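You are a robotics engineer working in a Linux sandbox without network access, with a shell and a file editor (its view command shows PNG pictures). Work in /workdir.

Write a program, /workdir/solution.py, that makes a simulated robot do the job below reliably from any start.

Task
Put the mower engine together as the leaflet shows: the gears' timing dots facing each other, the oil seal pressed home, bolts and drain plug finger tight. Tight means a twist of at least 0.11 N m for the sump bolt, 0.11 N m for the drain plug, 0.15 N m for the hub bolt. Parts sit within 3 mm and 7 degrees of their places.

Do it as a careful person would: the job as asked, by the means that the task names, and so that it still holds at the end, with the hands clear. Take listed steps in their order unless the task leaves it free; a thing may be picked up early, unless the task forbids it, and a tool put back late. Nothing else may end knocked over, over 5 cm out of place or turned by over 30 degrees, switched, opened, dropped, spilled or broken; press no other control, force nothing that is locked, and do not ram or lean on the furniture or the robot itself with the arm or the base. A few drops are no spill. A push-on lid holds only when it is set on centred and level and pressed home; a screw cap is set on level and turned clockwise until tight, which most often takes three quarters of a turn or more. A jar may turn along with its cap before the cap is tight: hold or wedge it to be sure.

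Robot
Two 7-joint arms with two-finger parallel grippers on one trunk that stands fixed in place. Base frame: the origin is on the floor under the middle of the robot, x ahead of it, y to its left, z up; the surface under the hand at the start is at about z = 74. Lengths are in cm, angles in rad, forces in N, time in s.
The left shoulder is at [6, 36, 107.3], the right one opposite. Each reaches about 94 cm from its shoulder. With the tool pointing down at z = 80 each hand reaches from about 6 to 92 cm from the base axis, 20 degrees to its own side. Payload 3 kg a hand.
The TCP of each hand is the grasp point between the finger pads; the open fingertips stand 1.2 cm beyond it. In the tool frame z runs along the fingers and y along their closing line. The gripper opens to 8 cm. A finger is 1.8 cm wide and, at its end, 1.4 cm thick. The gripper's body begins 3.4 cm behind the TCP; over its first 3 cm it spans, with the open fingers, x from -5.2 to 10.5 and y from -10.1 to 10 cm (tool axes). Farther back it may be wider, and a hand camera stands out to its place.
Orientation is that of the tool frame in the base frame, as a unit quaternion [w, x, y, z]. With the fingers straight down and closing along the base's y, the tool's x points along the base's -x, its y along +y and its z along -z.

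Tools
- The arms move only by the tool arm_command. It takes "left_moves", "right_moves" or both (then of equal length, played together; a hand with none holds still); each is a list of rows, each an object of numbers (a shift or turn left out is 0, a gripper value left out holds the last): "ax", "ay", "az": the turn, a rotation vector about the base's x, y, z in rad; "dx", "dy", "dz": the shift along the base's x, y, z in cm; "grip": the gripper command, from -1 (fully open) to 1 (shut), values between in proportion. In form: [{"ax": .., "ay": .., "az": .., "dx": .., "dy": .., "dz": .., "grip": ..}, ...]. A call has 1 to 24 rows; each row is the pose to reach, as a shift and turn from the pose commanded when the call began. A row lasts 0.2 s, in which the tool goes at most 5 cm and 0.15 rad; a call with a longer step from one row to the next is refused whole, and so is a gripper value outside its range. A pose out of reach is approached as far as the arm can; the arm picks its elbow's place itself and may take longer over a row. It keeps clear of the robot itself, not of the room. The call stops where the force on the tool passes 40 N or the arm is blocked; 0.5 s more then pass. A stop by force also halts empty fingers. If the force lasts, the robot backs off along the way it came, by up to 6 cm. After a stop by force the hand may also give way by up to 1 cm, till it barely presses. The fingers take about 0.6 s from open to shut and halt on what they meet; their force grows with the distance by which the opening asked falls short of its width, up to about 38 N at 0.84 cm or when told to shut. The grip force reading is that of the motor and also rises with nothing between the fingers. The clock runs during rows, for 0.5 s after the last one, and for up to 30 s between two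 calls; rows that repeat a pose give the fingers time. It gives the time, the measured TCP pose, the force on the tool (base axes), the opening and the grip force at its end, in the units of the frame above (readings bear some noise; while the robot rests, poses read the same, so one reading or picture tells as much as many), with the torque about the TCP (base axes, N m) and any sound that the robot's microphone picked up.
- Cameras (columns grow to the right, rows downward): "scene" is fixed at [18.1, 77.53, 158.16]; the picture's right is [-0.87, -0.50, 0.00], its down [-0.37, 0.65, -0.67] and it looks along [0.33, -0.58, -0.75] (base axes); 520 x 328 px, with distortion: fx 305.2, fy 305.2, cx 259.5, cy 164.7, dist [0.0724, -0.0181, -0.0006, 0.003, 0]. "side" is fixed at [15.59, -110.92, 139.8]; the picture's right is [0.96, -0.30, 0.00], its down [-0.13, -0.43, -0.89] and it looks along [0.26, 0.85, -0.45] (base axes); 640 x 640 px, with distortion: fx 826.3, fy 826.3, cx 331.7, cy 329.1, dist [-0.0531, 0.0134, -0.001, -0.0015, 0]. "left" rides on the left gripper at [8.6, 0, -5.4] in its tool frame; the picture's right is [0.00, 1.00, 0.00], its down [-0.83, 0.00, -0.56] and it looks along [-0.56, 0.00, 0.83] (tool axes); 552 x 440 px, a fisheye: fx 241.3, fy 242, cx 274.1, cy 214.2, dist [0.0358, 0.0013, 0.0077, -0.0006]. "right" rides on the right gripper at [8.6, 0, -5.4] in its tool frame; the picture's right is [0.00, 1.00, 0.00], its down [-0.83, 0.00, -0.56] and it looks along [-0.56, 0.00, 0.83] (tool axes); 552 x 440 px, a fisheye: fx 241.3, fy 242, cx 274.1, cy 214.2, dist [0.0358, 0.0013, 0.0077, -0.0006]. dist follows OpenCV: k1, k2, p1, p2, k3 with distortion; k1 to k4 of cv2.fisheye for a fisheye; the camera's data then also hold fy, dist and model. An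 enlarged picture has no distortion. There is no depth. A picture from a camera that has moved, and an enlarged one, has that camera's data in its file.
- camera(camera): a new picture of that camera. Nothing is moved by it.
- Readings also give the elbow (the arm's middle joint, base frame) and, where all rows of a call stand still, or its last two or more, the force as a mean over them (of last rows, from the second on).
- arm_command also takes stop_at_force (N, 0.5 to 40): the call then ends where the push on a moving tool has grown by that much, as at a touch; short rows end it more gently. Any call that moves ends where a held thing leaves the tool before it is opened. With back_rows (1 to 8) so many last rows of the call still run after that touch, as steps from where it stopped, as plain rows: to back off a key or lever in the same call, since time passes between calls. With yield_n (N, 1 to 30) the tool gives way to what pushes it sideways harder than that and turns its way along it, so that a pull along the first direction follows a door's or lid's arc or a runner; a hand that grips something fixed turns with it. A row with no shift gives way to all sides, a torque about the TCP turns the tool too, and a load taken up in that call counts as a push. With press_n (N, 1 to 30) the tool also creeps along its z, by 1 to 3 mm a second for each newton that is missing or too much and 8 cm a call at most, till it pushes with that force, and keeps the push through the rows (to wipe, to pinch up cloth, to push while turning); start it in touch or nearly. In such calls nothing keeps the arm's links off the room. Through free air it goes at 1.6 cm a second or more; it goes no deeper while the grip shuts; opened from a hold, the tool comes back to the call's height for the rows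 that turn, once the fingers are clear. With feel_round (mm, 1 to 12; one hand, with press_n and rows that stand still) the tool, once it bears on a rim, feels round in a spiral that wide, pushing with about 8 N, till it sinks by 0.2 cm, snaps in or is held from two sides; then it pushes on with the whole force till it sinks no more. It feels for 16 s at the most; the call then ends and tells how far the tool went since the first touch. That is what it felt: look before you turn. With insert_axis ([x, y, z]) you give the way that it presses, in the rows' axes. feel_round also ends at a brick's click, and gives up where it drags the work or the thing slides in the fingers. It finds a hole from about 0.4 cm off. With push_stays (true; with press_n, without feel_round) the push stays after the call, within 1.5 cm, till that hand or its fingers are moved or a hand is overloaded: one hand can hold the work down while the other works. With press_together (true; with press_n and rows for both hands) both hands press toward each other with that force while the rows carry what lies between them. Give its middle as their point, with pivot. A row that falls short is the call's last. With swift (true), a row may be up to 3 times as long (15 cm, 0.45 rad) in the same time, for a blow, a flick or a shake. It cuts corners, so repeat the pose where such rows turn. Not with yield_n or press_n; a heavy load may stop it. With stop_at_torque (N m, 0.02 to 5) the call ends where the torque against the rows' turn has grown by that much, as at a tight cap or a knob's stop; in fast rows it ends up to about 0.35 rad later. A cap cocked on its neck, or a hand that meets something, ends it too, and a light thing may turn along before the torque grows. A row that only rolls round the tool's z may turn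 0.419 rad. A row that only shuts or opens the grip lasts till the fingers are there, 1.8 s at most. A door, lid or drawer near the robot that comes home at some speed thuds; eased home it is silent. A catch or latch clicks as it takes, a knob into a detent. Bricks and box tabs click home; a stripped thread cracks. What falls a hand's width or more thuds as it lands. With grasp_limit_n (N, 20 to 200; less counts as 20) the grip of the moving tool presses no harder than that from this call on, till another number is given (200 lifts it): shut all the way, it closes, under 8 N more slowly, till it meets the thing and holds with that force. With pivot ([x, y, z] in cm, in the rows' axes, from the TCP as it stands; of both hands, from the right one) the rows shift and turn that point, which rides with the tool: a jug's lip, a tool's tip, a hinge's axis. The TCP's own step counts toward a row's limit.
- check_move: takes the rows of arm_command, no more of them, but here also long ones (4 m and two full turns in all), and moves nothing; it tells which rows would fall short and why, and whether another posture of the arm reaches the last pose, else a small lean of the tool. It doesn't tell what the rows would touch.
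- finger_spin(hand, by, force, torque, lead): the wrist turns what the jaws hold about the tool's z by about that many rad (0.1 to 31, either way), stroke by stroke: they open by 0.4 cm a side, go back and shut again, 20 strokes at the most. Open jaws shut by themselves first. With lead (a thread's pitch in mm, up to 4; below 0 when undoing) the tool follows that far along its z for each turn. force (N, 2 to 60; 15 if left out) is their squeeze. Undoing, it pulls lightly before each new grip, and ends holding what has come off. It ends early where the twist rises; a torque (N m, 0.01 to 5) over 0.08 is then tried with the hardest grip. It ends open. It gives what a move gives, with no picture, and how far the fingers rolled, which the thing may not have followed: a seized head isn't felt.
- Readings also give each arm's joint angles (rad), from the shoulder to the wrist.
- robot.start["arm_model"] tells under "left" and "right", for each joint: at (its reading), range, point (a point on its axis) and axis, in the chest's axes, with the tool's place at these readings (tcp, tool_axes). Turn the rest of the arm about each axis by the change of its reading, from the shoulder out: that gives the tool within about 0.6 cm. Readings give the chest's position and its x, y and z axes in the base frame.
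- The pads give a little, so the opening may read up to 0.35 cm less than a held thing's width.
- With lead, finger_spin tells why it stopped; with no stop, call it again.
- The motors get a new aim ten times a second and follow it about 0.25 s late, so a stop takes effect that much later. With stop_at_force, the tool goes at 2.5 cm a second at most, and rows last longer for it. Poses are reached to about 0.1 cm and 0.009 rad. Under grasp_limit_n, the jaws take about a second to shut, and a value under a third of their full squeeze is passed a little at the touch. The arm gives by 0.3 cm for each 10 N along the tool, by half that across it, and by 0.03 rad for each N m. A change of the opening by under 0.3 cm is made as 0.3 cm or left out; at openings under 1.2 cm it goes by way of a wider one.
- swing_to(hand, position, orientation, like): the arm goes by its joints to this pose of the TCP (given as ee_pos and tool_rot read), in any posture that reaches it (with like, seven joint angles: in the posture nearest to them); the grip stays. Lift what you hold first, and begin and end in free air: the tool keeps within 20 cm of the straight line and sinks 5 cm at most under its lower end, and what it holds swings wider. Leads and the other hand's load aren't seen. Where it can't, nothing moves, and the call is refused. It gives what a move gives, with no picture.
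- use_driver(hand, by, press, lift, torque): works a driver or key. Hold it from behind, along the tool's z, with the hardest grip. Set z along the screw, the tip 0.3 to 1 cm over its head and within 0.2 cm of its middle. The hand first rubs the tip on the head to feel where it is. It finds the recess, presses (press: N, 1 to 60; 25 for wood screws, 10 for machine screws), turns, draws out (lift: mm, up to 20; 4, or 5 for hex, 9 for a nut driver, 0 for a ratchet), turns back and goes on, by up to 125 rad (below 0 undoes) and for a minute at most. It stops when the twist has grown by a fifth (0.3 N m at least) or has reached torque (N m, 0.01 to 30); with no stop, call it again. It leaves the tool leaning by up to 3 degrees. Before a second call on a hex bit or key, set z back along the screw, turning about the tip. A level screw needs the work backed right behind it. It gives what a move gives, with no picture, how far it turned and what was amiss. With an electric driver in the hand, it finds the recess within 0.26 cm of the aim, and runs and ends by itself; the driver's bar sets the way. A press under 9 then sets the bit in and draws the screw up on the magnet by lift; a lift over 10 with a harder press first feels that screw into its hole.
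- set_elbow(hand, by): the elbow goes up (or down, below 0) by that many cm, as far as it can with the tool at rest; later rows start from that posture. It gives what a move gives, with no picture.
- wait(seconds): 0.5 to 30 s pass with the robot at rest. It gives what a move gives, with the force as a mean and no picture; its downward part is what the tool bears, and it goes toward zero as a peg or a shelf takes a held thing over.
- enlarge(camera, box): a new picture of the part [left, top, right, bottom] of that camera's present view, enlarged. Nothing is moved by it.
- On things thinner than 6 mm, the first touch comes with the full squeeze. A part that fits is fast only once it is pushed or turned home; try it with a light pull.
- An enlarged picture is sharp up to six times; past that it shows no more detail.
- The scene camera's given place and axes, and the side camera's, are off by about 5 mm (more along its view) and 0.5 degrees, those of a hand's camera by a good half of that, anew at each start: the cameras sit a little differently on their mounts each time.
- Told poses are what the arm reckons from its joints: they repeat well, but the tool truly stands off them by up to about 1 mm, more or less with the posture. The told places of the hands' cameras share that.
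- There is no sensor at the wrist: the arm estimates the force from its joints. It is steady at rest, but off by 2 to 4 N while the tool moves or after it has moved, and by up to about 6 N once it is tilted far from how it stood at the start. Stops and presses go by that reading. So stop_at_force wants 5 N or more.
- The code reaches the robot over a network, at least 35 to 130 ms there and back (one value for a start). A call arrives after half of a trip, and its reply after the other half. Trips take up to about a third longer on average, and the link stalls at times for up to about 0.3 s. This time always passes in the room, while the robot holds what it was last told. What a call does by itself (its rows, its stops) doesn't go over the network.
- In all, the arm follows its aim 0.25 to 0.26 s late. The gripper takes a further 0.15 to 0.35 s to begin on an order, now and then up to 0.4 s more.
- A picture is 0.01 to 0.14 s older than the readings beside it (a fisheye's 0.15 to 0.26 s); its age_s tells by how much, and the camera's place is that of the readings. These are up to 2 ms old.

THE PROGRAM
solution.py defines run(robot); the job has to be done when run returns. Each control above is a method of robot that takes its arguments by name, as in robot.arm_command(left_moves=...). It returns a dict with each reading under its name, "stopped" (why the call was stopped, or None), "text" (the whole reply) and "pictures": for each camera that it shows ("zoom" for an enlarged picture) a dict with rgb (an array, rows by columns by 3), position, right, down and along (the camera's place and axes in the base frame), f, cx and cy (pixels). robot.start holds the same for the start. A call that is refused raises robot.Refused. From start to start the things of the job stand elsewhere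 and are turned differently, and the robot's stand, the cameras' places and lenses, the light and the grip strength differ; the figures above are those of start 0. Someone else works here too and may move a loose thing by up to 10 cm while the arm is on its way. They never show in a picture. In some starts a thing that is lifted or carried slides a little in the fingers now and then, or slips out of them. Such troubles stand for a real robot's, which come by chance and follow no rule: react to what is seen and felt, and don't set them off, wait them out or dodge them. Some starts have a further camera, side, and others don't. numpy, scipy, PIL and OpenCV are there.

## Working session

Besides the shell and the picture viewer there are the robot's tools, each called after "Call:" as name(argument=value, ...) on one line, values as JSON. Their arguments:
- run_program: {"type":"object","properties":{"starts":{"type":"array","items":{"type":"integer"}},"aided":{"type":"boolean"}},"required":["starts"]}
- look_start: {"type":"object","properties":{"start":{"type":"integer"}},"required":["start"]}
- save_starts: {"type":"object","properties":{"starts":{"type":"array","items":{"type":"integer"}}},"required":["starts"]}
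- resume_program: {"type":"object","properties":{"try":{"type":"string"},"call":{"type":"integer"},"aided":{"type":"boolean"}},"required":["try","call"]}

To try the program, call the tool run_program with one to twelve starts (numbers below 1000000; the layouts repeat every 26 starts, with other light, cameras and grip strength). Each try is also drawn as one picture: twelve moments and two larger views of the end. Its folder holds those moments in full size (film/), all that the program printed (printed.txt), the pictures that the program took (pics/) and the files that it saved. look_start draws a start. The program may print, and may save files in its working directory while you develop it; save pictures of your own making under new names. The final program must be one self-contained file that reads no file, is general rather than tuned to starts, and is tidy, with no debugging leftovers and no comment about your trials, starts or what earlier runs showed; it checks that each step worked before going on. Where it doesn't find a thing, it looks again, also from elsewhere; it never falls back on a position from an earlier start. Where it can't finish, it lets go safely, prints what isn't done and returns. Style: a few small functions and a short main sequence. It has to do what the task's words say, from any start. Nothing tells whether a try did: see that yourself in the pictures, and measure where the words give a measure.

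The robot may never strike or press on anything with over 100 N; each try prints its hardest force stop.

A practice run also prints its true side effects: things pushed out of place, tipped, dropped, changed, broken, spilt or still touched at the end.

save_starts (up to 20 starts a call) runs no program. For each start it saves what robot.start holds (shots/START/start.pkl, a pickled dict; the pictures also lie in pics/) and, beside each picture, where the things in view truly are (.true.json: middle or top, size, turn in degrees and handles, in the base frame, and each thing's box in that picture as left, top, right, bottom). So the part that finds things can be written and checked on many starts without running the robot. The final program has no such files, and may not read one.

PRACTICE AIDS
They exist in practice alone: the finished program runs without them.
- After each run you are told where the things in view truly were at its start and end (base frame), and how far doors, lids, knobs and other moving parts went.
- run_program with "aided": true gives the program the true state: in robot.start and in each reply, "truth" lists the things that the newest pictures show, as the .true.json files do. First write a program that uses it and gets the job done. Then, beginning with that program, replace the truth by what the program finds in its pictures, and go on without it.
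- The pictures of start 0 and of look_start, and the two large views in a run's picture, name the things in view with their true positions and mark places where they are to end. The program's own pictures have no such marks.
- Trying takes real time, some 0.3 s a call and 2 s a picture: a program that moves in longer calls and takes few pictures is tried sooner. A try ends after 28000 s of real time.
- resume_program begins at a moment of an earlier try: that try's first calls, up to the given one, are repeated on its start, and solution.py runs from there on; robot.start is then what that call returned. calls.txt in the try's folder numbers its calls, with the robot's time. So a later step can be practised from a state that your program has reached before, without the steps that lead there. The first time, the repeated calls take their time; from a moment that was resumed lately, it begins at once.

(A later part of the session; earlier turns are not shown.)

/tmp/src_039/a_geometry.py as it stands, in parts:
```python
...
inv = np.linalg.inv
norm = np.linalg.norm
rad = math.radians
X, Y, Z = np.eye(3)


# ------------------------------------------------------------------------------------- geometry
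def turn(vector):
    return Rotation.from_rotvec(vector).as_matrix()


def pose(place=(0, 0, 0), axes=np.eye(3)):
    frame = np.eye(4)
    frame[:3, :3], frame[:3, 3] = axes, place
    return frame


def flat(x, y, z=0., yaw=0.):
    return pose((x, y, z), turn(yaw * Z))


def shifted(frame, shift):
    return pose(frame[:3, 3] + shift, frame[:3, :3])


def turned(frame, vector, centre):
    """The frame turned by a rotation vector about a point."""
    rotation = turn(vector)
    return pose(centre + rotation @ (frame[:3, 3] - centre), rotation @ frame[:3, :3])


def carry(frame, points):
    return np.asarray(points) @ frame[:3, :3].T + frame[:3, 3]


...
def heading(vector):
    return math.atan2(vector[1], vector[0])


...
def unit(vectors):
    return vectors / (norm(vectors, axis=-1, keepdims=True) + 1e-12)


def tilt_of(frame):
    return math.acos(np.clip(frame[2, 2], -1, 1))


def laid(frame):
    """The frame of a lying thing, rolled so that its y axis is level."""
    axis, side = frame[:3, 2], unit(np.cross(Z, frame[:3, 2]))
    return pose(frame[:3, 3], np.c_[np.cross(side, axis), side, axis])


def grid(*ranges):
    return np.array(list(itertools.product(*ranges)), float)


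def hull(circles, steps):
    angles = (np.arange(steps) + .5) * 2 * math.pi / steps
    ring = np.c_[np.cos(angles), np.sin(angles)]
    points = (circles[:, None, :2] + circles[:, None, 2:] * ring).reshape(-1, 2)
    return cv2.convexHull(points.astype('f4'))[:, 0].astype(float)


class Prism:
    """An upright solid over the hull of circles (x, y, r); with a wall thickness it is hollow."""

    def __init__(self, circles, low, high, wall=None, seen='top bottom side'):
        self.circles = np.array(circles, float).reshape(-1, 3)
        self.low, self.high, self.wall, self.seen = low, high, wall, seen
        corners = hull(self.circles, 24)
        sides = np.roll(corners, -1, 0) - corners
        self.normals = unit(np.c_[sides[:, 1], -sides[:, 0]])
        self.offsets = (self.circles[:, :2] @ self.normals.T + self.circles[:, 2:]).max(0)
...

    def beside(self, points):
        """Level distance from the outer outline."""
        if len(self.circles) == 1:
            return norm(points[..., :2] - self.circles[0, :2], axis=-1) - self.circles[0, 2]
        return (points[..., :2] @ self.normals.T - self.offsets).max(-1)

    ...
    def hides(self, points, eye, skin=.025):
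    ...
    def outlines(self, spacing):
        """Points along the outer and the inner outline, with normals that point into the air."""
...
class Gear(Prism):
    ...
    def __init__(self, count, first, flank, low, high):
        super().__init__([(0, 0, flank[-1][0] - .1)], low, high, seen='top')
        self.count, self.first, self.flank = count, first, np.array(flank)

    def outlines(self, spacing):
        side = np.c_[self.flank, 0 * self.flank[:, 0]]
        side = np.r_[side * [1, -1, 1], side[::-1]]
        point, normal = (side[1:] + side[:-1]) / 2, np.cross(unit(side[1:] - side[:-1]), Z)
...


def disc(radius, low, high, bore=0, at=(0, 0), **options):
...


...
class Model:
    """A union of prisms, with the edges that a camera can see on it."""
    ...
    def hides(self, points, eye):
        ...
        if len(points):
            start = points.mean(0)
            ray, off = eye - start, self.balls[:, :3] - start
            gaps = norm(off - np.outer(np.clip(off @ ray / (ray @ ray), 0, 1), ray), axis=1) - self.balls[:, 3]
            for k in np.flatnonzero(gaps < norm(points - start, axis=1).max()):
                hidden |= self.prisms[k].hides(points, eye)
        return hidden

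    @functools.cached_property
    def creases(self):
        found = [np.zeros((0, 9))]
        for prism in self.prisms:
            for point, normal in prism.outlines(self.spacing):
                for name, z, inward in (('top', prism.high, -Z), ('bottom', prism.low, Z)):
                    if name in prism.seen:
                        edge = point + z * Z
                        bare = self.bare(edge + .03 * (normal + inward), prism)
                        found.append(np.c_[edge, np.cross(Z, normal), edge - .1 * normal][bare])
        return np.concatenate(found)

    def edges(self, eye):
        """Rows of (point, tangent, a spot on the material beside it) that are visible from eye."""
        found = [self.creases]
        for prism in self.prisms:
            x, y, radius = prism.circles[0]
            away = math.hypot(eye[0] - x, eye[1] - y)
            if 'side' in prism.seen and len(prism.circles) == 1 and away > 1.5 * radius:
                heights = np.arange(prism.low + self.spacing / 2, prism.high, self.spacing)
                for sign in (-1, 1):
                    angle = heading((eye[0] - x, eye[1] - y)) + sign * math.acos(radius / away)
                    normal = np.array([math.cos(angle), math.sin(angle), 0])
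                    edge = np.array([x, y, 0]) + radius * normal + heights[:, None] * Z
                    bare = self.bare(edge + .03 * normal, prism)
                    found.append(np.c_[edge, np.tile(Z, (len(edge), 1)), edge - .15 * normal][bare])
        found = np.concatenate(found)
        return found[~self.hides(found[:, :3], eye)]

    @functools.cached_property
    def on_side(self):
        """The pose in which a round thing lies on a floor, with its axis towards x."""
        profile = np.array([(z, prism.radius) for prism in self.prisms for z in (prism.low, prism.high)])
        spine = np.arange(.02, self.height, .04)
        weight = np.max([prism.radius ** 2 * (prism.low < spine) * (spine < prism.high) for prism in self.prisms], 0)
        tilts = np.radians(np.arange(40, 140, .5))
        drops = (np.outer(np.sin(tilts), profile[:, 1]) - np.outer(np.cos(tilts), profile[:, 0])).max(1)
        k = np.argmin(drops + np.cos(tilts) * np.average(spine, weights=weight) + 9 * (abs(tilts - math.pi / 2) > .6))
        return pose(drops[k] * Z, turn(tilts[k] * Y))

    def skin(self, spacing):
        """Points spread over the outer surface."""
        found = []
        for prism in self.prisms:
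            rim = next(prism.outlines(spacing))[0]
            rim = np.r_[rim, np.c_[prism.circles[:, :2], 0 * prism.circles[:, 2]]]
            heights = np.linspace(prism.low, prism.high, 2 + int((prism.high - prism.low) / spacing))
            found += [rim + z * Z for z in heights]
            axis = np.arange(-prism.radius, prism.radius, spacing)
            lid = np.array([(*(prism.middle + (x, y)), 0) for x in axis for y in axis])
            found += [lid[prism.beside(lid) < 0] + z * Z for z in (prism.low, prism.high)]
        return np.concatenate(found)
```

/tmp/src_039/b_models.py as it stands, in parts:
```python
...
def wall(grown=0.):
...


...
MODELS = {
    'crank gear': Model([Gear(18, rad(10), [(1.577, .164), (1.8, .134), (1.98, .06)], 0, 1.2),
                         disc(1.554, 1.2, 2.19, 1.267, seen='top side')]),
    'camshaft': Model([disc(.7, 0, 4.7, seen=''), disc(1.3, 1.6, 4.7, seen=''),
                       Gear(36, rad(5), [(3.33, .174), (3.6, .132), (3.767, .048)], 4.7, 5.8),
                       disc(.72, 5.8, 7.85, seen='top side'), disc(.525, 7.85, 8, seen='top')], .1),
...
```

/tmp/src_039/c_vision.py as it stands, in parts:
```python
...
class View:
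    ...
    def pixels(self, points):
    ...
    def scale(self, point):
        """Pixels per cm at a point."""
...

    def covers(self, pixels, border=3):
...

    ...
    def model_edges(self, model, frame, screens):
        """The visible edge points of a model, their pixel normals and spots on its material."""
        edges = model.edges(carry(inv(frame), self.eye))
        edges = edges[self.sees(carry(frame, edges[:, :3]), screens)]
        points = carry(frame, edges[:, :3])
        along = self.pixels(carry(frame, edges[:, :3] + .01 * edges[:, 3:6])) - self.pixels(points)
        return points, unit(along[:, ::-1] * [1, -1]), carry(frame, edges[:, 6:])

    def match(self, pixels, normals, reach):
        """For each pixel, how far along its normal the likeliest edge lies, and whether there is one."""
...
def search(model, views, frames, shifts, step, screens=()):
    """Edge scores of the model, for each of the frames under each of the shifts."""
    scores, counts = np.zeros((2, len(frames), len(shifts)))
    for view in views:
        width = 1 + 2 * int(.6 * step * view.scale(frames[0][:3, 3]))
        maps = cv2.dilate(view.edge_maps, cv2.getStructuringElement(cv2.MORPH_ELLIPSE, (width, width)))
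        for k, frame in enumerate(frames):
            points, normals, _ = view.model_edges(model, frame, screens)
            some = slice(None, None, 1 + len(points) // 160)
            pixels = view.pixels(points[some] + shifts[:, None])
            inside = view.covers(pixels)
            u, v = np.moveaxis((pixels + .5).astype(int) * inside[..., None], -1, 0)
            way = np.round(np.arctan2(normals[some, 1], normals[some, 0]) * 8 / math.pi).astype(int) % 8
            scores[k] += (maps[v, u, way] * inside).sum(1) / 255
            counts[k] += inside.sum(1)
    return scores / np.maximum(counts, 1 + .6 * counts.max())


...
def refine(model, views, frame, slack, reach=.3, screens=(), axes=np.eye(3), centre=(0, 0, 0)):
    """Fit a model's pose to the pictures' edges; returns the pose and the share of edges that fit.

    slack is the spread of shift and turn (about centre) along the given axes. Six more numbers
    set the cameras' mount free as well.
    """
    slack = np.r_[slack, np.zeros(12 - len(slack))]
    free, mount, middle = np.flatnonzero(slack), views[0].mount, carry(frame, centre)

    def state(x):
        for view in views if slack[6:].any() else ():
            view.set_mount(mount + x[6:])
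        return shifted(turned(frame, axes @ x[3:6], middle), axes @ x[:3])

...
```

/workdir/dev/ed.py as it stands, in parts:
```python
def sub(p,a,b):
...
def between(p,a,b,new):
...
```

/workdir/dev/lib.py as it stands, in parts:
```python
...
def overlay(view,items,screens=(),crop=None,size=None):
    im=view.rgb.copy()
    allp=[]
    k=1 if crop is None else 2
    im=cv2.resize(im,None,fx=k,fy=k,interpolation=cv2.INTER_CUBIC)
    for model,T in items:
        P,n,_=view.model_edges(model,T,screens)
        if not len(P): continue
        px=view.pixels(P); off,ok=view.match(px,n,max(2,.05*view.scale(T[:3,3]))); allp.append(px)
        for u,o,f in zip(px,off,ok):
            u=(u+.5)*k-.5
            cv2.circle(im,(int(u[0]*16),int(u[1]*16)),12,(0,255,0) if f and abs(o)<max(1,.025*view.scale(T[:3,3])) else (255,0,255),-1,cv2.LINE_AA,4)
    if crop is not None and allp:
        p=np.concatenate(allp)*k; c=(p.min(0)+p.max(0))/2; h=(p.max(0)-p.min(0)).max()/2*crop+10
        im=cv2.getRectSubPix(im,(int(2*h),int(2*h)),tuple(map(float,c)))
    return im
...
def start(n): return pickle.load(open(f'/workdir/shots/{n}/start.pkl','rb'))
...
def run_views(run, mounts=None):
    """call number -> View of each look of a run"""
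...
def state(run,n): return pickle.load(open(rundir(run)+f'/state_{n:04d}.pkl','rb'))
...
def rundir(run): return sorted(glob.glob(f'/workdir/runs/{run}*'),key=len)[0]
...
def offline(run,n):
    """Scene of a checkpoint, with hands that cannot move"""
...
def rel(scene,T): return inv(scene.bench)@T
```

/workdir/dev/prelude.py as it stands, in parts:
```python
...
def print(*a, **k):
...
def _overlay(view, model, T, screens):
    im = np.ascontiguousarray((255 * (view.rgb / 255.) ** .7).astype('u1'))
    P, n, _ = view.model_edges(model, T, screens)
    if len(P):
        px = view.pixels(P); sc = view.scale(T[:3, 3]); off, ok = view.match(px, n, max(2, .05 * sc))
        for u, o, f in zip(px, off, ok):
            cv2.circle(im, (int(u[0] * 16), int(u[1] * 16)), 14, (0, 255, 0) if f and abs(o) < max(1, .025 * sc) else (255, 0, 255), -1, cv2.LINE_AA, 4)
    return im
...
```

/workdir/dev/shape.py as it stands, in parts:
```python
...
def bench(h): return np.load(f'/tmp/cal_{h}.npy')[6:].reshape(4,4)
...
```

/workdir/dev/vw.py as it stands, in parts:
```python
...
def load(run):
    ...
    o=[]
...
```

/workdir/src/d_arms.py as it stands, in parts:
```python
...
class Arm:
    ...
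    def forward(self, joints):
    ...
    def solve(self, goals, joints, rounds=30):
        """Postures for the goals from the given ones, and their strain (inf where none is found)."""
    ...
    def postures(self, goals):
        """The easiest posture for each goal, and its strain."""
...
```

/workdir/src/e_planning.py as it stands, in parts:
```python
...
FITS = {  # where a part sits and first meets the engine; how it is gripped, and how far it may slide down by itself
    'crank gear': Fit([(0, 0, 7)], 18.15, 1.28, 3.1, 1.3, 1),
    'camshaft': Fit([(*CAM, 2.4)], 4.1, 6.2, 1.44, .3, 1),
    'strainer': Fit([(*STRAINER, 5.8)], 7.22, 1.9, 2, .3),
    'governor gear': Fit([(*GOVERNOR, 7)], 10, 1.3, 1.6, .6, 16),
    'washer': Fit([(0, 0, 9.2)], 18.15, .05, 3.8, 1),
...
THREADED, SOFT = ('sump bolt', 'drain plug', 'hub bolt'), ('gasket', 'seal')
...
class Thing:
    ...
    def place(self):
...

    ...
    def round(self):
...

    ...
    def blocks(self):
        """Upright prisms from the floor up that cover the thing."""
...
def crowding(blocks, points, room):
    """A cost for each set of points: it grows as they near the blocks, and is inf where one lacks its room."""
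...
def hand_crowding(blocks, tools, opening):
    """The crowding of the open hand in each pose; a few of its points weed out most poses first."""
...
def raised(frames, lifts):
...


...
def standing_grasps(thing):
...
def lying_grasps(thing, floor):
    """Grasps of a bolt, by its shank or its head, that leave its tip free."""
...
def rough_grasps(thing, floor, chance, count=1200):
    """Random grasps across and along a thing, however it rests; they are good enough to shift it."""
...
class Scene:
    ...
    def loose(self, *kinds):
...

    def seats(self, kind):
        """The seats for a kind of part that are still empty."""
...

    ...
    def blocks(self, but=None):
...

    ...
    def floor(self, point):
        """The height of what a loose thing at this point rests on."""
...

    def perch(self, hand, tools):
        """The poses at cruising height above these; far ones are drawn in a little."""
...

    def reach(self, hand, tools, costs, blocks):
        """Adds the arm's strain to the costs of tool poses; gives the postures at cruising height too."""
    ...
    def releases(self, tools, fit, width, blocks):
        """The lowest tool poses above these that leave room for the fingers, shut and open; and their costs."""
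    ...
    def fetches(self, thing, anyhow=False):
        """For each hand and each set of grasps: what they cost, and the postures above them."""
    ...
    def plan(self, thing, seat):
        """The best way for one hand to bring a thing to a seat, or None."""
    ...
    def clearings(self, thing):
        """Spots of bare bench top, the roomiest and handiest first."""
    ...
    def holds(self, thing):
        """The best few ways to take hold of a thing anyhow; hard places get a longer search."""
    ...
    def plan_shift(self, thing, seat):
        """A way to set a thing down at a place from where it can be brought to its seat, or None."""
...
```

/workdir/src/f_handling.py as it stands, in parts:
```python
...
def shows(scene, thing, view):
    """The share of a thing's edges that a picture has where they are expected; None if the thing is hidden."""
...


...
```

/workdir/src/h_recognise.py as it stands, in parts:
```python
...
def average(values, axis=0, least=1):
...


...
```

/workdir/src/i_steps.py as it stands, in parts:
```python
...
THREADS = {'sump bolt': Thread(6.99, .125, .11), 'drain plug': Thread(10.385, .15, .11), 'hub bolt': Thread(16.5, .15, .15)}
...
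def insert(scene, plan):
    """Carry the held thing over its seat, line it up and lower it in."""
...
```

```bash
cd /workdir && cat > dev/t7.py <<'E'
from lib import *
for s,kind in ((1,'seal'),(7,'seal'),(8,'seal'),(3,'hub bolt'),(6,'hub bolt'),(7,'hub bolt'),(8,'hub bolt')):
    run=f'044_start{s}'; states=sorted(int(p[-8:-4]) for p in glob.glob(rundir(run)+'/state_*'))
    for n in (states[0],states[-1]):
        scene=offline(run,n); t=scene.loose(kind)
        if not t: print(s,kind,n,'none'); continue
        t=t[0]; cov=any(x.kind=='cover' and x.seated for x in scene.things)
        f=min(c.min() for h,g,c,j in scene.fetches(t))
        scene.things=[x for x in scene.things if x.kind!='obstacle']
        f2=min(c.min() for h,g,c,j in scene.fetches(t))
        p=scene.plan(t,scene.seats(kind)[0])
        print(s,kind,n,rel(scene,t.frame)[:3,3],f'tilt {np.degrees(tilt_of(t.frame)):.0f} cover',cov,'fetch',round(f,1),'no obst',round(f2,1),'plan',p and round(p.cost,1))
E
dev/r dev/t7.py
```

```text
1 seal 67 [20.288  3.111  0.134] tilt 0 cover False fetch inf no obst inf plan None
1 seal 661 [20.288  3.111  0.134] tilt 0 cover True fetch inf no obst inf plan None
7 seal 76 [ 15.862 -13.335   0.135] tilt 0 cover False fetch 2.1 no obst 2.1 plan 3.5
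7 seal 639 [ 15.862 -13.335   0.135] tilt 0 cover False fetch inf no obst 2.1 plan 3.5
8 seal 66 [14.953  3.911 -0.058] tilt 0 cover False fetch 2.6 no obst 2.6 plan 4.0
8 seal 441 [14.953  3.911 -0.058] tilt 0 cover False fetch inf no obst 2.6 plan 4.0
3 hub bolt 86 [  5.306 -12.608   0.401] tilt 74 cover False fetch inf no obst inf plan None
3 hub bolt 624 [  5.306 -12.608   0.401] tilt 74 cover True fetch inf no obst inf plan None
6 hub bolt 87 [ -9.668 -28.584   0.401] tilt 74 cover False fetch inf no obst inf plan None
6 hub bolt 649 [ -9.668 -28.584   0.401] tilt 74 cover True fetch inf no obst inf plan None
7 hub bolt 76 [ 6.617 -9.84   0.403] tilt 74 cover False fetch inf no obst inf plan None
7 hub bolt 639 [ 6.617 -9.84   0.403] tilt 74 cover False fetch inf no obst inf plan None
8 hub bolt 66 [ 13.584 -11.996   0.394] tilt 74 cover False fetch 2.4 no obst 2.4 plan 2.5
8 hub bolt 441 [ 13.584 -11.996   0.394] tilt 74 cover False fetch inf no obst 2.4 plan 2.5
```

```bash
cd /workdir && cat > dev/t8.py <<'E'
from lib import *
import os
# nominal feasibility: go through the job offline from the first stock of each layout
runs={}
for p in sorted(glob.glob('/workdir/runs/0[34]*_start*')):
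    m=re.match(r'(\d+)_start(\d+)$',p.split('/')[-1])
    if m and int(m[1])>=34 and glob.glob(p+'/state_*') and os.path.exists(p+'/start.pkl'):
        n=min(int(q[-8:-4]) for q in glob.glob(p+'/state_*'))
        if n<130 and state(p.split('/')[-1],n)['extra'].get('after')=='stock': runs[int(m[2])]=(p.split('/')[-1],n)
want=[int(a) for a in sys.argv[1].split(',')] if len(sys.argv)>1 else sorted(runs)
for s in want:
    scene=offline(*runs[s]); out=[]; t0=time.time()
    for kind in FITS:
        while scene.seats(kind):
            things,seats=scene.loose(kind),scene.seats(kind)
            if not things: out.append(kind+' MISSING'); break
            options=[(plan,t) for t in things for seat in seats if (plan:=scene.plan(t,seat))]
            if options:
                plan,t=min(options,key=lambda o:o[0].cost)
                if plan.cost>6: out.append(f'{kind} {plan.cost:.1f}')
                t.frame=min(seats,key=lambda seat:norm((seat-plan.seat)[:3,3]))
            else:
                for t in things:
                    if plan:=scene.plan_shift(t,seats[0]): break
                out.append(f'{kind} '+(f'shift {plan.cost:.1f}' if plan else f'NONE {rel(scene,t.frame)[:3,3].round(1)}')); t.frame=seats[0]
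            t.seated=True
            if kind=='seal': t.frame=raised(t.frame,-4.7)
            if kind in THREADED: t.frame=raised(t.frame,THREADS[kind].home+scene.level-t.place[2])
    print(s,runs[s],out,f'{time.time()-t0:.0f}s',flush=True)
E
(dev/r dev/t8.py 0,1,2,3,4,5,6 > /tmp/a.txt 2>&1 & dev/r dev/t8.py 7,8,9,10,11,12 > /tmp/b.txt 2>&1; wait); cat /tmp/a.txt /tmp/b.txt
```

```text
0 ('043_start0', 86) ['gasket 6.3', 'sump bolt shift 6.3', 'sump bolt shift 7.8', 'hub bolt shift 13.2'] 61s
1 ('044_start1', 67) ['strainer shift 6.0', 'gasket 6.4', 'sump bolt shift 7.5', 'sump bolt shift 7.0', 'seal NONE [20.3  3.1  0.1]'] 44s
2 ('036_start2', 90) ['gasket 6.7', 'sump bolt shift 7.7', 'sump bolt shift 8.7', 'sump bolt shift 5.9', 'sump bolt shift 10.0'] 50s
3 ('044_start3', 86) ['crank gear shift 7.1', 'spool MISSING', 'gasket 7.0', 'sump bolt shift 6.5', 'hub bolt shift 6.1'] 33s
4 ('044_start4', 70) ['strainer shift 5.0', 'gasket 6.6', 'sump bolt shift 8.4', 'sump bolt shift 6.4', 'sump bolt shift 5.9', 'sump bolt shift 8.3'] 43s
5 ('043_start5', 75) ['crank gear shift 7.9', 'spool shift 8.6', 'gasket 7.1', 'sump bolt 6.5', 'hub bolt shift 5.6'] 58s
6 ('044_start6', 87) ['gasket NONE [  9.7 -29.1   1.3]', 'sump bolt shift 5.0', 'sump bolt shift 8.6', 'hub bolt shift 11.0'] 47s
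7 ('044_start7', 76) ['crank gear 6.6', 'spool NONE [14.5  9.3 -0.1]', 'gasket NONE [  9.6 -28.9   1.2]', 'sump bolt shift 8.4', 'sump bolt shift 4.5', 'sump bolt NONE [6.3 6.1 1.1]', 'hub bolt shift 7.6'] 80s
8 ('044_start8', 66) ['strainer shift 6.6', 'gasket 6.3', 'sump bolt shift 5.5'] 32s
9 ('043_start9', 66) ['gasket 6.8', 'sump bolt 7.2', 'sump bolt shift 5.0', 'hub bolt shift 6.3'] 53s
Traceback (most recent call last):
  File "/workdir/dev/t8.py", line 12, in <module>
    scene=offline(*runs[s]); out=[]; t0=time.time()
                   ~~~~^^^
KeyError: 10
```

```bash
cd /workdir && ls runs | tail -40 | tr '\n' ' '; cat >> dev/lib.py <<'E'
def plan_map(scene,centre=(0,0),half=45,size=700,mark=None):
    """top view of the blocks in the bench frame, x up, y left"""
    im=np.full((size,size,3),40,'u1'); k=size/2/half; B=inv(scene.bench)
    px=lambda P:np.c_[size/2-(P[:,1]-centre[1])*k,size/2-(P[:,0]-centre[0])*k].round().astype('i4')
    bl=sorted(((b,t) for t in scene.things for b in t.blocks()),key=lambda p:p[0].high)
    for b,t in bl:
        P=hull(b.circles,24); P=carry(B,np.c_[P,np.zeros(len(P))]); h=b.high-scene.level
        c=(255,80,80) if t is mark else (200,0,200) if t.kind=='obstacle' else tuple([int(min(255,90+h*9))]*3)
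        (cv2.polylines(im,[px(P)],True,c,2) if b.wall else cv2.fillPoly(im,[px(P)],c))
    for t in scene.things:
        if not t.seated and t.kind not in('case','racks'):
            cv2.putText(im,t.kind if t.kind!='obstacle' else f'{t.model.height:.1f}',tuple(map(int,px(carry(B,[carry(t.frame,(*t.model.prisms[0].middle,0))]))[0])),0,.4,(255,255,0),1)
    return im
def best_view(V,point,upto=999):
    vs=[v for c,v in V.items() if c<=upto and v.covers(v.pixels(point),20)]
    return max(vs,key=lambda v:v.scale(point)*(.3+unit(v.eye-point)[2]))
def crop_at(v,point,half,size=700):
    h=int(half*v.scale(point)); im=cv2.getRectSubPix(v.rgb,(2*h,2*h),tuple(map(float,v.pixels(point))))
    return cv2.resize((255*(im/255.)**.8).astype('u1'),(size,size),interpolation=cv2.INTER_CUBIC)
def save_grid(ims,n):
    ims=list(ims); ims+=[np.zeros_like(ims[0])]*(-len(ims)%n)
    cv2.imwrite('/tmp/m.png',np.concatenate([np.concatenate(ims[i:i+n],1) for i in range(0,len(ims),n)])[...,::-1])
E
cat > dev/t9.py <<'E'
from lib import *
ims=[];ims2=[]
for run,n,at in (('044_start1',67,(20.3,3.1)),('044_start7',76,(11,8)),('044_start6',87,(9,-27)),('044_start7',76,(9,-27))):
    scene=offline(run,n); V=run_views(run); p=carry(scene.bench,(*at,0))
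    ims.append(plan_map(scene,at,20,440)); ims2.append(crop_at(best_view(V,p,n),p,16,440))
save_grid(ims+ims2,4)
E
dev/r dev/t9.py
```

```text
035_start0 035_start1 035_start10 035_start11 035_start12 035_start3 035_start4 035_start5 035_start6 035_start7 035_start8 036_start2 036_start4 036_start9 037_start4 037_start9 038_start0 038_start12 038_start5 038_start9 039_start0 039_start12 039_start5 039_start9 040_start0 040_start12 040_start5 040_start9 041_start0 042_start9 043_start0 043_start12 043_start5 043_start9 044_start1 044_start3 044_start4 044_start6 044_start7 044_start8 
```

View /tmp/m.png

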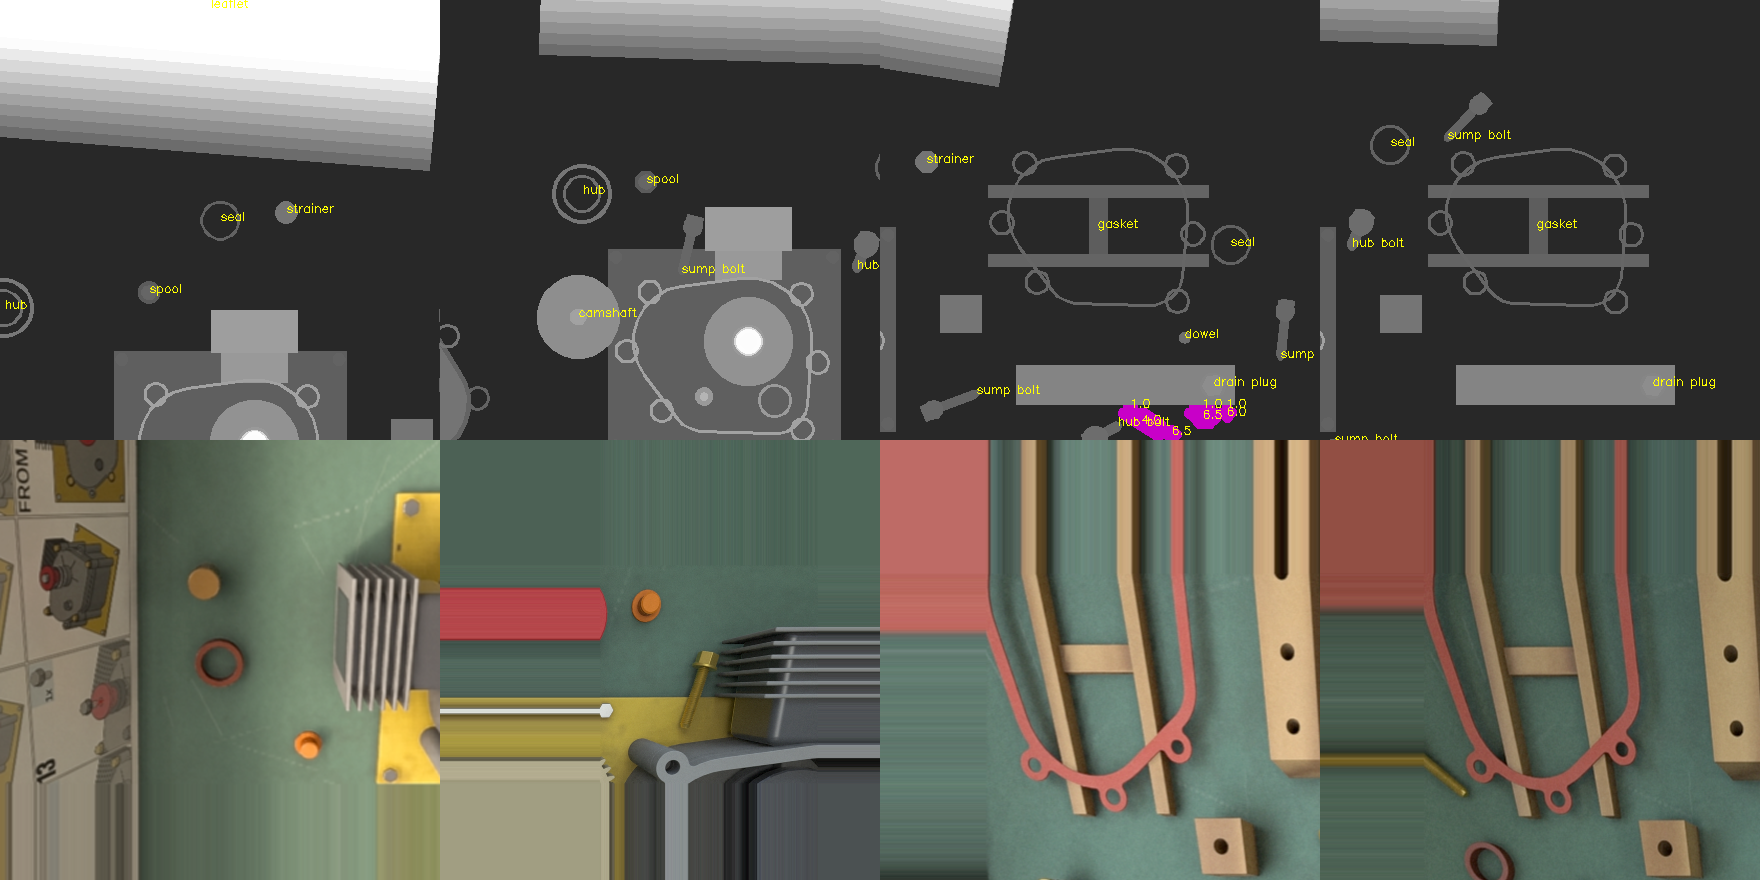

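```bash
cd /workdir && cat > dev/t10.py <<'E'
from lib import *
def upto(run,n,stop):
    scene=offline(run,n)
    for kind in FITS:
        if kind==stop: break
        for t,seat in zip(scene.loose(kind),scene.seats(kind)):
            t.frame,t.seated=seat,True
            if kind=='seal': t.frame=raised(t.frame,-4.7)
    return scene
for run,n,kind in (('044_start1',67,'seal'),('044_start7',76,'spool'),('044_start7',76,'sump bolt'),('044_start6',87,'gasket'),('044_start7',76,'gasket')):
    scene=upto(run,n,kind); t=min(scene.loose(kind),key=lambda t:norm(rel(scene,t.frame)[:2,3]-(6.3,6.1)))
    print(run,kind,scene.bench[:3,3],t.place)
    others=scene.blocks(t)
    for name,fam in (('std',standing_grasps(t) if not t.lying else lying_grasps(t,scene.floor(t.middle))),('rough',rough_grasps(t,scene.floor(t.middle),scene.chance,6000) if t.model.radius<5 else [])):
        tot=free=ok=0
        for g in fam:
            tools=t.frame@g.tools; c=hand_crowding(others if t.lying or name=='rough' else scene.blocks(),tools,g.opening); tot+=len(c); free+=np.isfinite(c).sum()
            ok+=sum(np.isfinite(scene.reach(h,tools,c,others)[0]).sum() for h in scene.hands)
        print('  ',name,tot,'free',free,'reach',ok)
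    print('   holds',[(round(h[0],1),h[1].name) for h in scene.holds(t)],'plan',scene.plan(t,scene.seats(kind)[0]) is not None)
    if kind=='gasket':
        seat=scene.seats(kind)[0]; fit=FITS[kind]
        for hand,g,fetch,j in scene.fetches(t):
            tools,cost=scene.releases(seat@g.tools,fit,g.width,others); c2=scene.reach(hand,tools,cost,others)[0]
            print('     ',hand.name,round(float(g.cost.min()),2),'fetch',np.isfinite(fetch).sum(),'release',np.isfinite(cost).sum(),'reach',np.isfinite(c2).sum(),'both',np.isfinite(fetch+c2).sum())
E
dev/r dev/t10.py
```

```text
044_start1 seal [ 52.967 -17.231  73.97 ] [ 73.251 -14.09   74.104]
   std 224 free 0 reach 0
   rough 5191 free 196 reach 132
   holds [(np.float64(3.4), 'right')] plan False
044_start7 spool [68.008 -7.254 73.966] [82.486  2.088 73.896]
   std 240 free 11 reach 0
   rough 1535 free 102 reach 0
   holds [] plan False
044_start7 sump bolt [68.008 -7.254 73.966] [74.302 -1.181 75.096]
   std 18 free 0 reach 0
   rough 4679 free 0 reach 0
   holds [] plan False
044_start6 gasket [67.947 -7.243 74.011] [ 77.753 -36.301  75.282]
   std 532 free 55 reach 40
   rough 0 free 0 reach 0
   holds [(np.float64(1.6), 'right'), (np.float64(1.7), 'right'), (np.float64(2.0), 'right')] plan False
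      left 1.05 fetch 0 release 1 reach 1 both 0
      right 1.05 fetch 17 release 1 reach 1 both 0
      left 1.05 fetch 0 release 1 reach 1 both 0
      right 1.05 fetch 13 release 1 reach 1 both 0
      left 1.4 fetch 0 release 4 reach 4 both 0
      right 1.4 fetch 9 release 4 reach 2 both 0
      left 1.4 fetch 0 release 4 reach 4 both 0
      right 1.4 fetch 0 release 4 reach 2 both 0
      left 1.75 fetch 0 release 6 reach 1 both 0
      right 1.75 fetch 1 release 6 reach 2 both 0
      left 1.75 fetch 0 release 3 reach 1 both 0
      right 1.75 fetch 0 release 3 reach 2 both 0
      left 2.02 fetch 0 release 8 reach 1 both 0
      right 2.02 fetch 0 release 8 reach 6 both 0
044_start7 gasket [68.008 -7.254 73.966] [ 77.707 -36.175  75.186]
   std 532 free 52 reach 40
   rough 0 free 0 reach 0
   holds [(np.float64(1.7), 'right'), (np.float64(1.8), 'right'), (np.float64(2.1), 'right')] plan False
      left 1.05 fetch 0 release 1 reach 1 both 0
      right 1.05 fetch 17 release 1 reach 1 both 0
      left 1.05 fetch 0 release 1 reach 1 both 0
      right 1.05 fetch 9 release 1 reach 1 both 0
      left 1.4 fetch 0 release 4 reach 4 both 0
      right 1.4 fetch 13 release 4 reach 2 both 0
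      left 1.4 fetch 0 release 4 reach 4 both 0
      right 1.4 fetch 0 release 4 reach 2 both 0
      left 1.75 fetch 0 release 6 reach 1 both 0
      right 1.75 fetch 1 release 6 reach 2 both 0
      left 1.75 fetch 0 release 3 reach 1 both 0
      right 1.75 fetch 0 release 3 reach 2 both 0
      left 2.02 fetch 0 release 8 reach 1 both 0
      right 2.02 fetch 0 release 8 reach 6 both 0
```

```bash
cd /workdir && cat > dev/t11.py <<'E'
exec(open('/workdir/dev/t10.py').read().split('for run,n,kind')[0])
scene=upto('044_start7',76,'spool'); t=scene.loose('spool')[0]; others=scene.blocks(t)
print(scene.hands[0].arm.range.T, scene.hands[0].arm.points, scene.hands[0].arm.tool)
tools=np.concatenate([(lambda T:T[np.isfinite(hand_crowding(others,T,g.opening))])(t.frame@g.tools) for g in rough_grasps(t,scene.floor(t.middle),scene.chance,20000)])
for hand in scene.hands:
    low,strain=hand.arm.postures(tools); ok=np.isfinite(strain)
    half,b=hand.arm.solve(raised(tools,scene.level+14-tools[:,2,3]),low,12); top,a=hand.arm.solve(scene.perch(hand,tools),half,20)
    balls=hand.arm.balls(low); c=crowding(others,balls,np.full(9,6.))
    print(hand.name,len(tools),ok.sum(),(ok&np.isfinite(b)).sum(),(ok&np.isfinite(a)).sum(),(ok&np.isfinite(c)).sum())
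    err=norm((hand.arm.forward(low)[0]-tools)[:,:3,3],axis=1)
    for k in err.argsort()[:6]: print('   ',round(err[k],2),tools[k][:3,2],tools[k][:3,0],low[k])
scene=upto('044_start1',67,'seal'); t=scene.loose('seal')[0]; seat=scene.seats('seal')[0]
print(scene.holds(t)); print([inv(scene.bench)@np.r_[s,1] for s in scene.clearings(t)])
for s in scene.clearings(t):
    t.frame=pose(s); print(scene.plan(t,seat) is not None, min(c.min() for h,g,c,j in scene.fetches(t)))
E
dev/r dev/t11.py
```

```text
[[-2.862 -1.728 -2.862  0.105 -2.862 -0.576 -3.648]
 [ 2.862  1.728  2.862  3.037  2.862  3.124  2.077]] [[  5.976  36.002 107.3  ]
 [  5.976  36.002 107.3  ]
 [ -4.372  29.698 136.48 ]
 [  2.137  33.661 139.65 ]
 [ 34.319  53.264 128.58 ]
 [ 34.319  53.264 128.58 ]
 [ 41.827  57.847 117.87 ]] [[ -1.      0.001  -0.     41.827]
 [  0.001   1.      0.     57.847]
 [  0.      0.     -1.    107.87 ]
 [  0.      0.      0.      1.   ]]
left 337 0 0 0 0
    1.65 [-0.031 -0.468 -0.883] [ 0.059  0.881 -0.469] [ 0.275  1.603  0.238  0.295  0.251  1.156 -1.472]
    1.7 [ 0.131  0.075 -0.989] [0.858 0.491 0.151] [ 0.469  1.537 -0.078  0.362 -0.049  1.158 -2.136]
    1.72 [ 0.17   0.107 -0.98 ] [0.828 0.523 0.201] [ 0.479  1.536 -0.11   0.371 -0.066  1.13  -2.074]
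    1.75 [ 0.224  0.119 -0.967] [0.855 0.453 0.254] [ 0.472  1.603 -0.125  0.262 -0.089  1.128 -2.138]
    1.75 [ 0.124  0.053 -0.991] [0.91  0.392 0.135] [ 0.457  1.538 -0.062  0.353 -0.041  1.16  -2.263]
    1.78 [ 0.124  0.065 -0.99 ] [0.876 0.462 0.14 ] [ 0.463  1.537 -0.07   0.356 -0.044  1.164 -2.178]
right 337 0 0 0 0
    1.73 [ 0.224  0.119 -0.967] [0.855 0.453 0.254] [ 0.456  1.544  0.017  0.394 -0.011  0.945 -3.168]
    1.77 [ 0.17   0.107 -0.98 ] [0.828 0.523 0.201] [ 0.443  1.553  0.064  0.362 -0.046  1.024 -3.247]
    1.94 [ 0.131  0.075 -0.989] [0.858 0.491 0.151] [ 0.452  1.55   0.034  0.351 -0.027  1.086 -3.2  ]
    2.08 [ 0.184  0.112 -0.977] [0.835 0.507 0.215] [ 0.447  1.555  0.053  0.356 -0.037  1.012 -3.229]
    2.25 [ 0.124  0.065 -0.99 ] [0.876 0.462 0.14 ] [ 0.458  1.551  0.014  0.343 -0.012  1.104 -3.165]
    2.51 [ 0.124  0.053 -0.991] [0.91  0.392 0.135] [ 0.463  1.552  0.002  0.336 -0.01   1.114 -3.081]
[(np.float64(3.491754034937808), <lib.Hand object at 0x7f4b22437100>, array([[-0.927,  0.36 ,  0.107,  0.392],
       [ 0.358,  0.933, -0.041, -0.151],
       [-0.115,  0.   , -0.993,  1.242],
       [ 0.   ,  0.   ,  0.   ,  1.   ]]), None, np.float64(4.0), array([ 0.338,  0.459, -0.011,  1.431, -0.075,  1.164,  0.723]))]
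[array([-2., 26.,  0.,  1.]), array([-12.,  22.,   0.,   1.]), array([ 2., 42.,  0.,  1.]), array([-8., 38.,  0.,  1.]), array([12., 42.,  0.,  1.])]
True 2.066318000617144
True 2.065380687901009
True 2.0659164882571095
True 2.0662833055128083
True 2.065123718383157
```

```bash
cd /workdir && cp -r src /workdir/dev/src_044 && cat dev/ed.py && cat > /tmp/e1.py <<'E'
import sys; sys.path.insert(0,'/workdir/dev')
from ed import *
A='/workdir/src/a_geometry.py'
sub(A,"X, Y, Z = np.eye(3)\n","X, Y, Z = np.eye(3)\nLEANS = np.linspace(0, math.pi, 361)\n")
between(A,'def laid(frame):','def grid(','''def laid(frame):
    """The frame of a tilted thing, rolled so that its y axis is level."""
    return flat(*frame[:3, 3], heading(frame[:3, 2])) @ pose(axes=turn(tilt_of(frame) * Y))


''')
sub(A,"        self.count, self.first, self.flank = count, first, np.array(flank)\n","        self.count, self.first, self.flank, self.radius = count, first, np.array(flank), flank[-1][0]\n")
between(A,'    @functools.cached_property\n    def creases','    def skin(self','''    @functools.cache
    def creases(self, all_round):
        found = [np.zeros((0, 9))]
        for prism in self.prisms:
            for point, normal in prism.outlines(self.spacing):
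                for name, z, inward in (('top', prism.high, -Z), ('bottom', prism.low, Z)):
                    if prism.shows(name, all_round):
                        edge = point + z * Z
                        bare = self.bare(edge + .03 * (normal + inward), prism)
                        found.append(np.c_[edge, np.cross(Z, normal)][bare])
        return np.concatenate(found)

    def edges(self, eye):
        """Rows of (point, tangent) that are visible from eye; more kinds of edge show from the side and from below."""
        all_round = bool(self.radius < 5 and eye[2] - self.height / 2 < .35 * norm(eye))
        found = [self.creases(all_round)]
        for prism in self.prisms:
            x, y, radius = prism.circles[0]
            away = math.hypot(eye[0] - x, eye[1] - y)
            if prism.shows('side', all_round) and len(prism.circles) == 1 and away > 1.5 * radius:
                heights = np.arange(prism.low + self.spacing / 2, prism.high, self.spacing)
                for sign in (-1, 1):
                    angle = heading((eye[0] - x, eye[1] - y)) + sign * math.acos(radius / away)
                    normal = np.array([math.cos(angle), math.sin(angle), 0])
                    edge = np.array([x, y, 0]) + radius * normal + heights[:, None] * Z
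                    found.append(np.c_[edge, np.tile(Z, (len(edge), 1))][self.bare(edge + .03 * normal, prism)])
        found = np.concatenate(found)
        return found[~self.hides(found[:, :3], eye)]

    @functools.cached_property
    def balance(self):
        """For a round thing that touches a floor at each of the LEANS: how high its origin and its weight are."""
        profile = np.array([(z, prism.radius) for prism in self.prisms for z in (prism.low, prism.high)])
        spine = np.arange(.02, self.height, .04)
        weight = np.max([prism.radius ** 2 * (prism.low < spine) * (spine < prism.high) for prism in self.prisms], 0)
        heights = (np.outer(np.sin(LEANS), profile[:, 1]) - np.outer(np.cos(LEANS), profile[:, 0])).max(1)
        return heights, heights + np.cos(LEANS) * np.average(spine, weights=weight)

    def tipped(self, tilt):
        """The pose in which a round thing touches a floor, with its axis tilted towards x."""
        return pose(np.interp(tilt, LEANS, self.balance[0]) * Z, turn(tilt * Y))

    def settled(self, tilt):
        """The tilt at which a round thing comes to rest when it is let go at this one."""
        k = abs(LEANS - tilt).argmin()
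        while k != (lower := max(0, k - 1) + self.balance[1][max(0, k - 1):k + 2].argmin()):
            k = lower
        return LEANS[k]

    @functools.cached_property
    def rests(self):
        """The tilts at which the thing can rest on a floor."""
        return [0.] if self.radius > 5 else sorted({self.settled(tilt) for tilt in LEANS[::20]})

    @functools.cache
''')
sub(A,"found = [np.zeros((0, 9))]","found = [np.zeros((0, 6))]")
sub(A,"    def beside(self, points):",'''    def shows(self, edge, all_round):
        return edge in self.seen or all_round and self.seen

    def beside(self, points):''')
sub(A,'"""An upright solid over the hull of circles (x, y, r); with a wall thickness it is hollow."""','"""An upright solid over the hull of circles (x, y, r); hollow, if it has a wall. seen names its clear edges."""')
B='/workdir/src/b_models.py'
sub(B,"Model([disc(.7, 0, 4.7, seen=''), disc(1.3, 1.6, 4.7, seen=''),","Model([disc(.55, 0, .15, seen=''), disc(.7, .15, 1.6, seen='bottom'), disc(1.3, 1.6, 4.7, seen=''),")
C='/workdir/src/c_vision.py'
sub(C,'"""The visible edge points of a model, their pixel normals and spots on its material."""','"""The visible edge points of a model and their normals in the picture."""')
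sub(C,"return points, unit(along[:, ::-1] * [1, -1]), carry(frame, edges[:, 6:])","return points, unit(along[:, ::-1] * [1, -1])")
sub(C,"edges[:, 3:6]","edges[:, 3:]")
sub(C,"    slack is the spread of shift and turn (about centre) along the given axes. Six more numbers\n    set the cameras' mount free as well.","    slack is the spread of shift along the first three of the axes, and of turn (about centre) round\n    the last three. Six more numbers set the cameras' mount free as well.")
sub(C,"shifted(turned(frame, axes @ x[3:6], middle), axes @ x[:3])","shifted(turned(frame, axes[:, -3:] @ x[3:6], middle), axes[:, :3] @ x[:3])")
E
python3 /tmp/e1.py && sed -i 's/points, normals, _ = view.model_edges/points, normals = view.model_edges/' src/*.py && sed -i 's/P, n, _ = view.model_edges/P, n = view.model_edges/' dev/prelude.py && sed -i 's/P,n,_=view.model_edges/P,n=view.model_edges/' dev/lib.py && grep -n "model_edges" src/*.py | cut -c1-150; cat > dev/t12.py <<'E'
from lib import *
for k,m in MODELS.items():
    tr=[d['truth']['tilt'] for s in (1,3,4,6,7,8) for d in pickle.load(open(rundir(f'044_start{s}')+'/drops.pkl','rb')) if d['kind']==k and d['truth']]
    b=[int(np.degrees(t)) for t,u in zip(LEANS[1:],LEANS) if m.settled(t)!=m.settled(u)]
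    print(k,np.degrees(m.rests),'barriers',b,'true',tr)
E
dev/r dev/t12.py
```

```text
def sub(p,a,b):
    p='/workdir/src/'+p if '/' not in p else p
    s=open(p).read(); assert s.count(a)==1,(p,a,s.count(a)); open(p,'w').write(s.replace(a,b))
def between(p,a,b,new):
    p='/workdir/src/'+p if '/' not in p else p
    s=open(p).read(); i=s.index(a); j=s.index(b,i) if b else len(s); open(p,'w').write(s[:i]+new+s[j:])
src/c_vision.py:112:    def model_edges(self, model, frame, screens):
src/c_vision.py:140:            points, normals = view.model_edges(model, frame, screens)
src/c_vision.py:176:            points, normals = view.model_edges(model, now, screens)
src/f_handling.py:104:    points, normals = view.model_edges(thing.model, thing.frame, scene.screens(thing))
crank gear [  0.   90.  113.5 180. ] barriers [64, 97, 128] true [0, 0, 0, 180, 90, 90]
camshaft [  0.  56. 146. 180.] barriers [7, 106, 171] true [55, 146, 55, 55]
strainer [  0.  90. 180.] barriers [32, 148] true [90]
governor gear [  0.  90. 138. 180.] barriers [68, 104, 149] true [90, 0, 27, 0]
washer [  0.  90. 180.] barriers [86, 95] true [0, 0, 55, 170, 180]
spool [  0. 108. 180.] barriers [59, 146] true [180, 106, 0]
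dowel [  0.  90. 180.] barriers [16, 164] true [90, 90, 90, 90, 90, 90, 0, 90]
gasket [0.] barriers [90, 90] true [28, 24, 29, 26, 25]
cover [0.] barriers [80] true []
sump bolt [  0.   83.5 180. ] barriers [4, 158] true [83, 83, 83, 83, 84, 82]
drain plug [  0.  66.  90. 102. 180.] barriers [24, 84, 92, 130] true []
seal [  0.  90. 180.] barriers [77, 103] true [0, 0, 180]
pulley [  0.  90. 180.] barriers [69, 111] true [0, 0, 0]
hub [  0.  68. 180.] barriers [40, 114] true [180, 68, 118]
hub bolt [  0.  74. 180.] barriers [8, 140] true []
```

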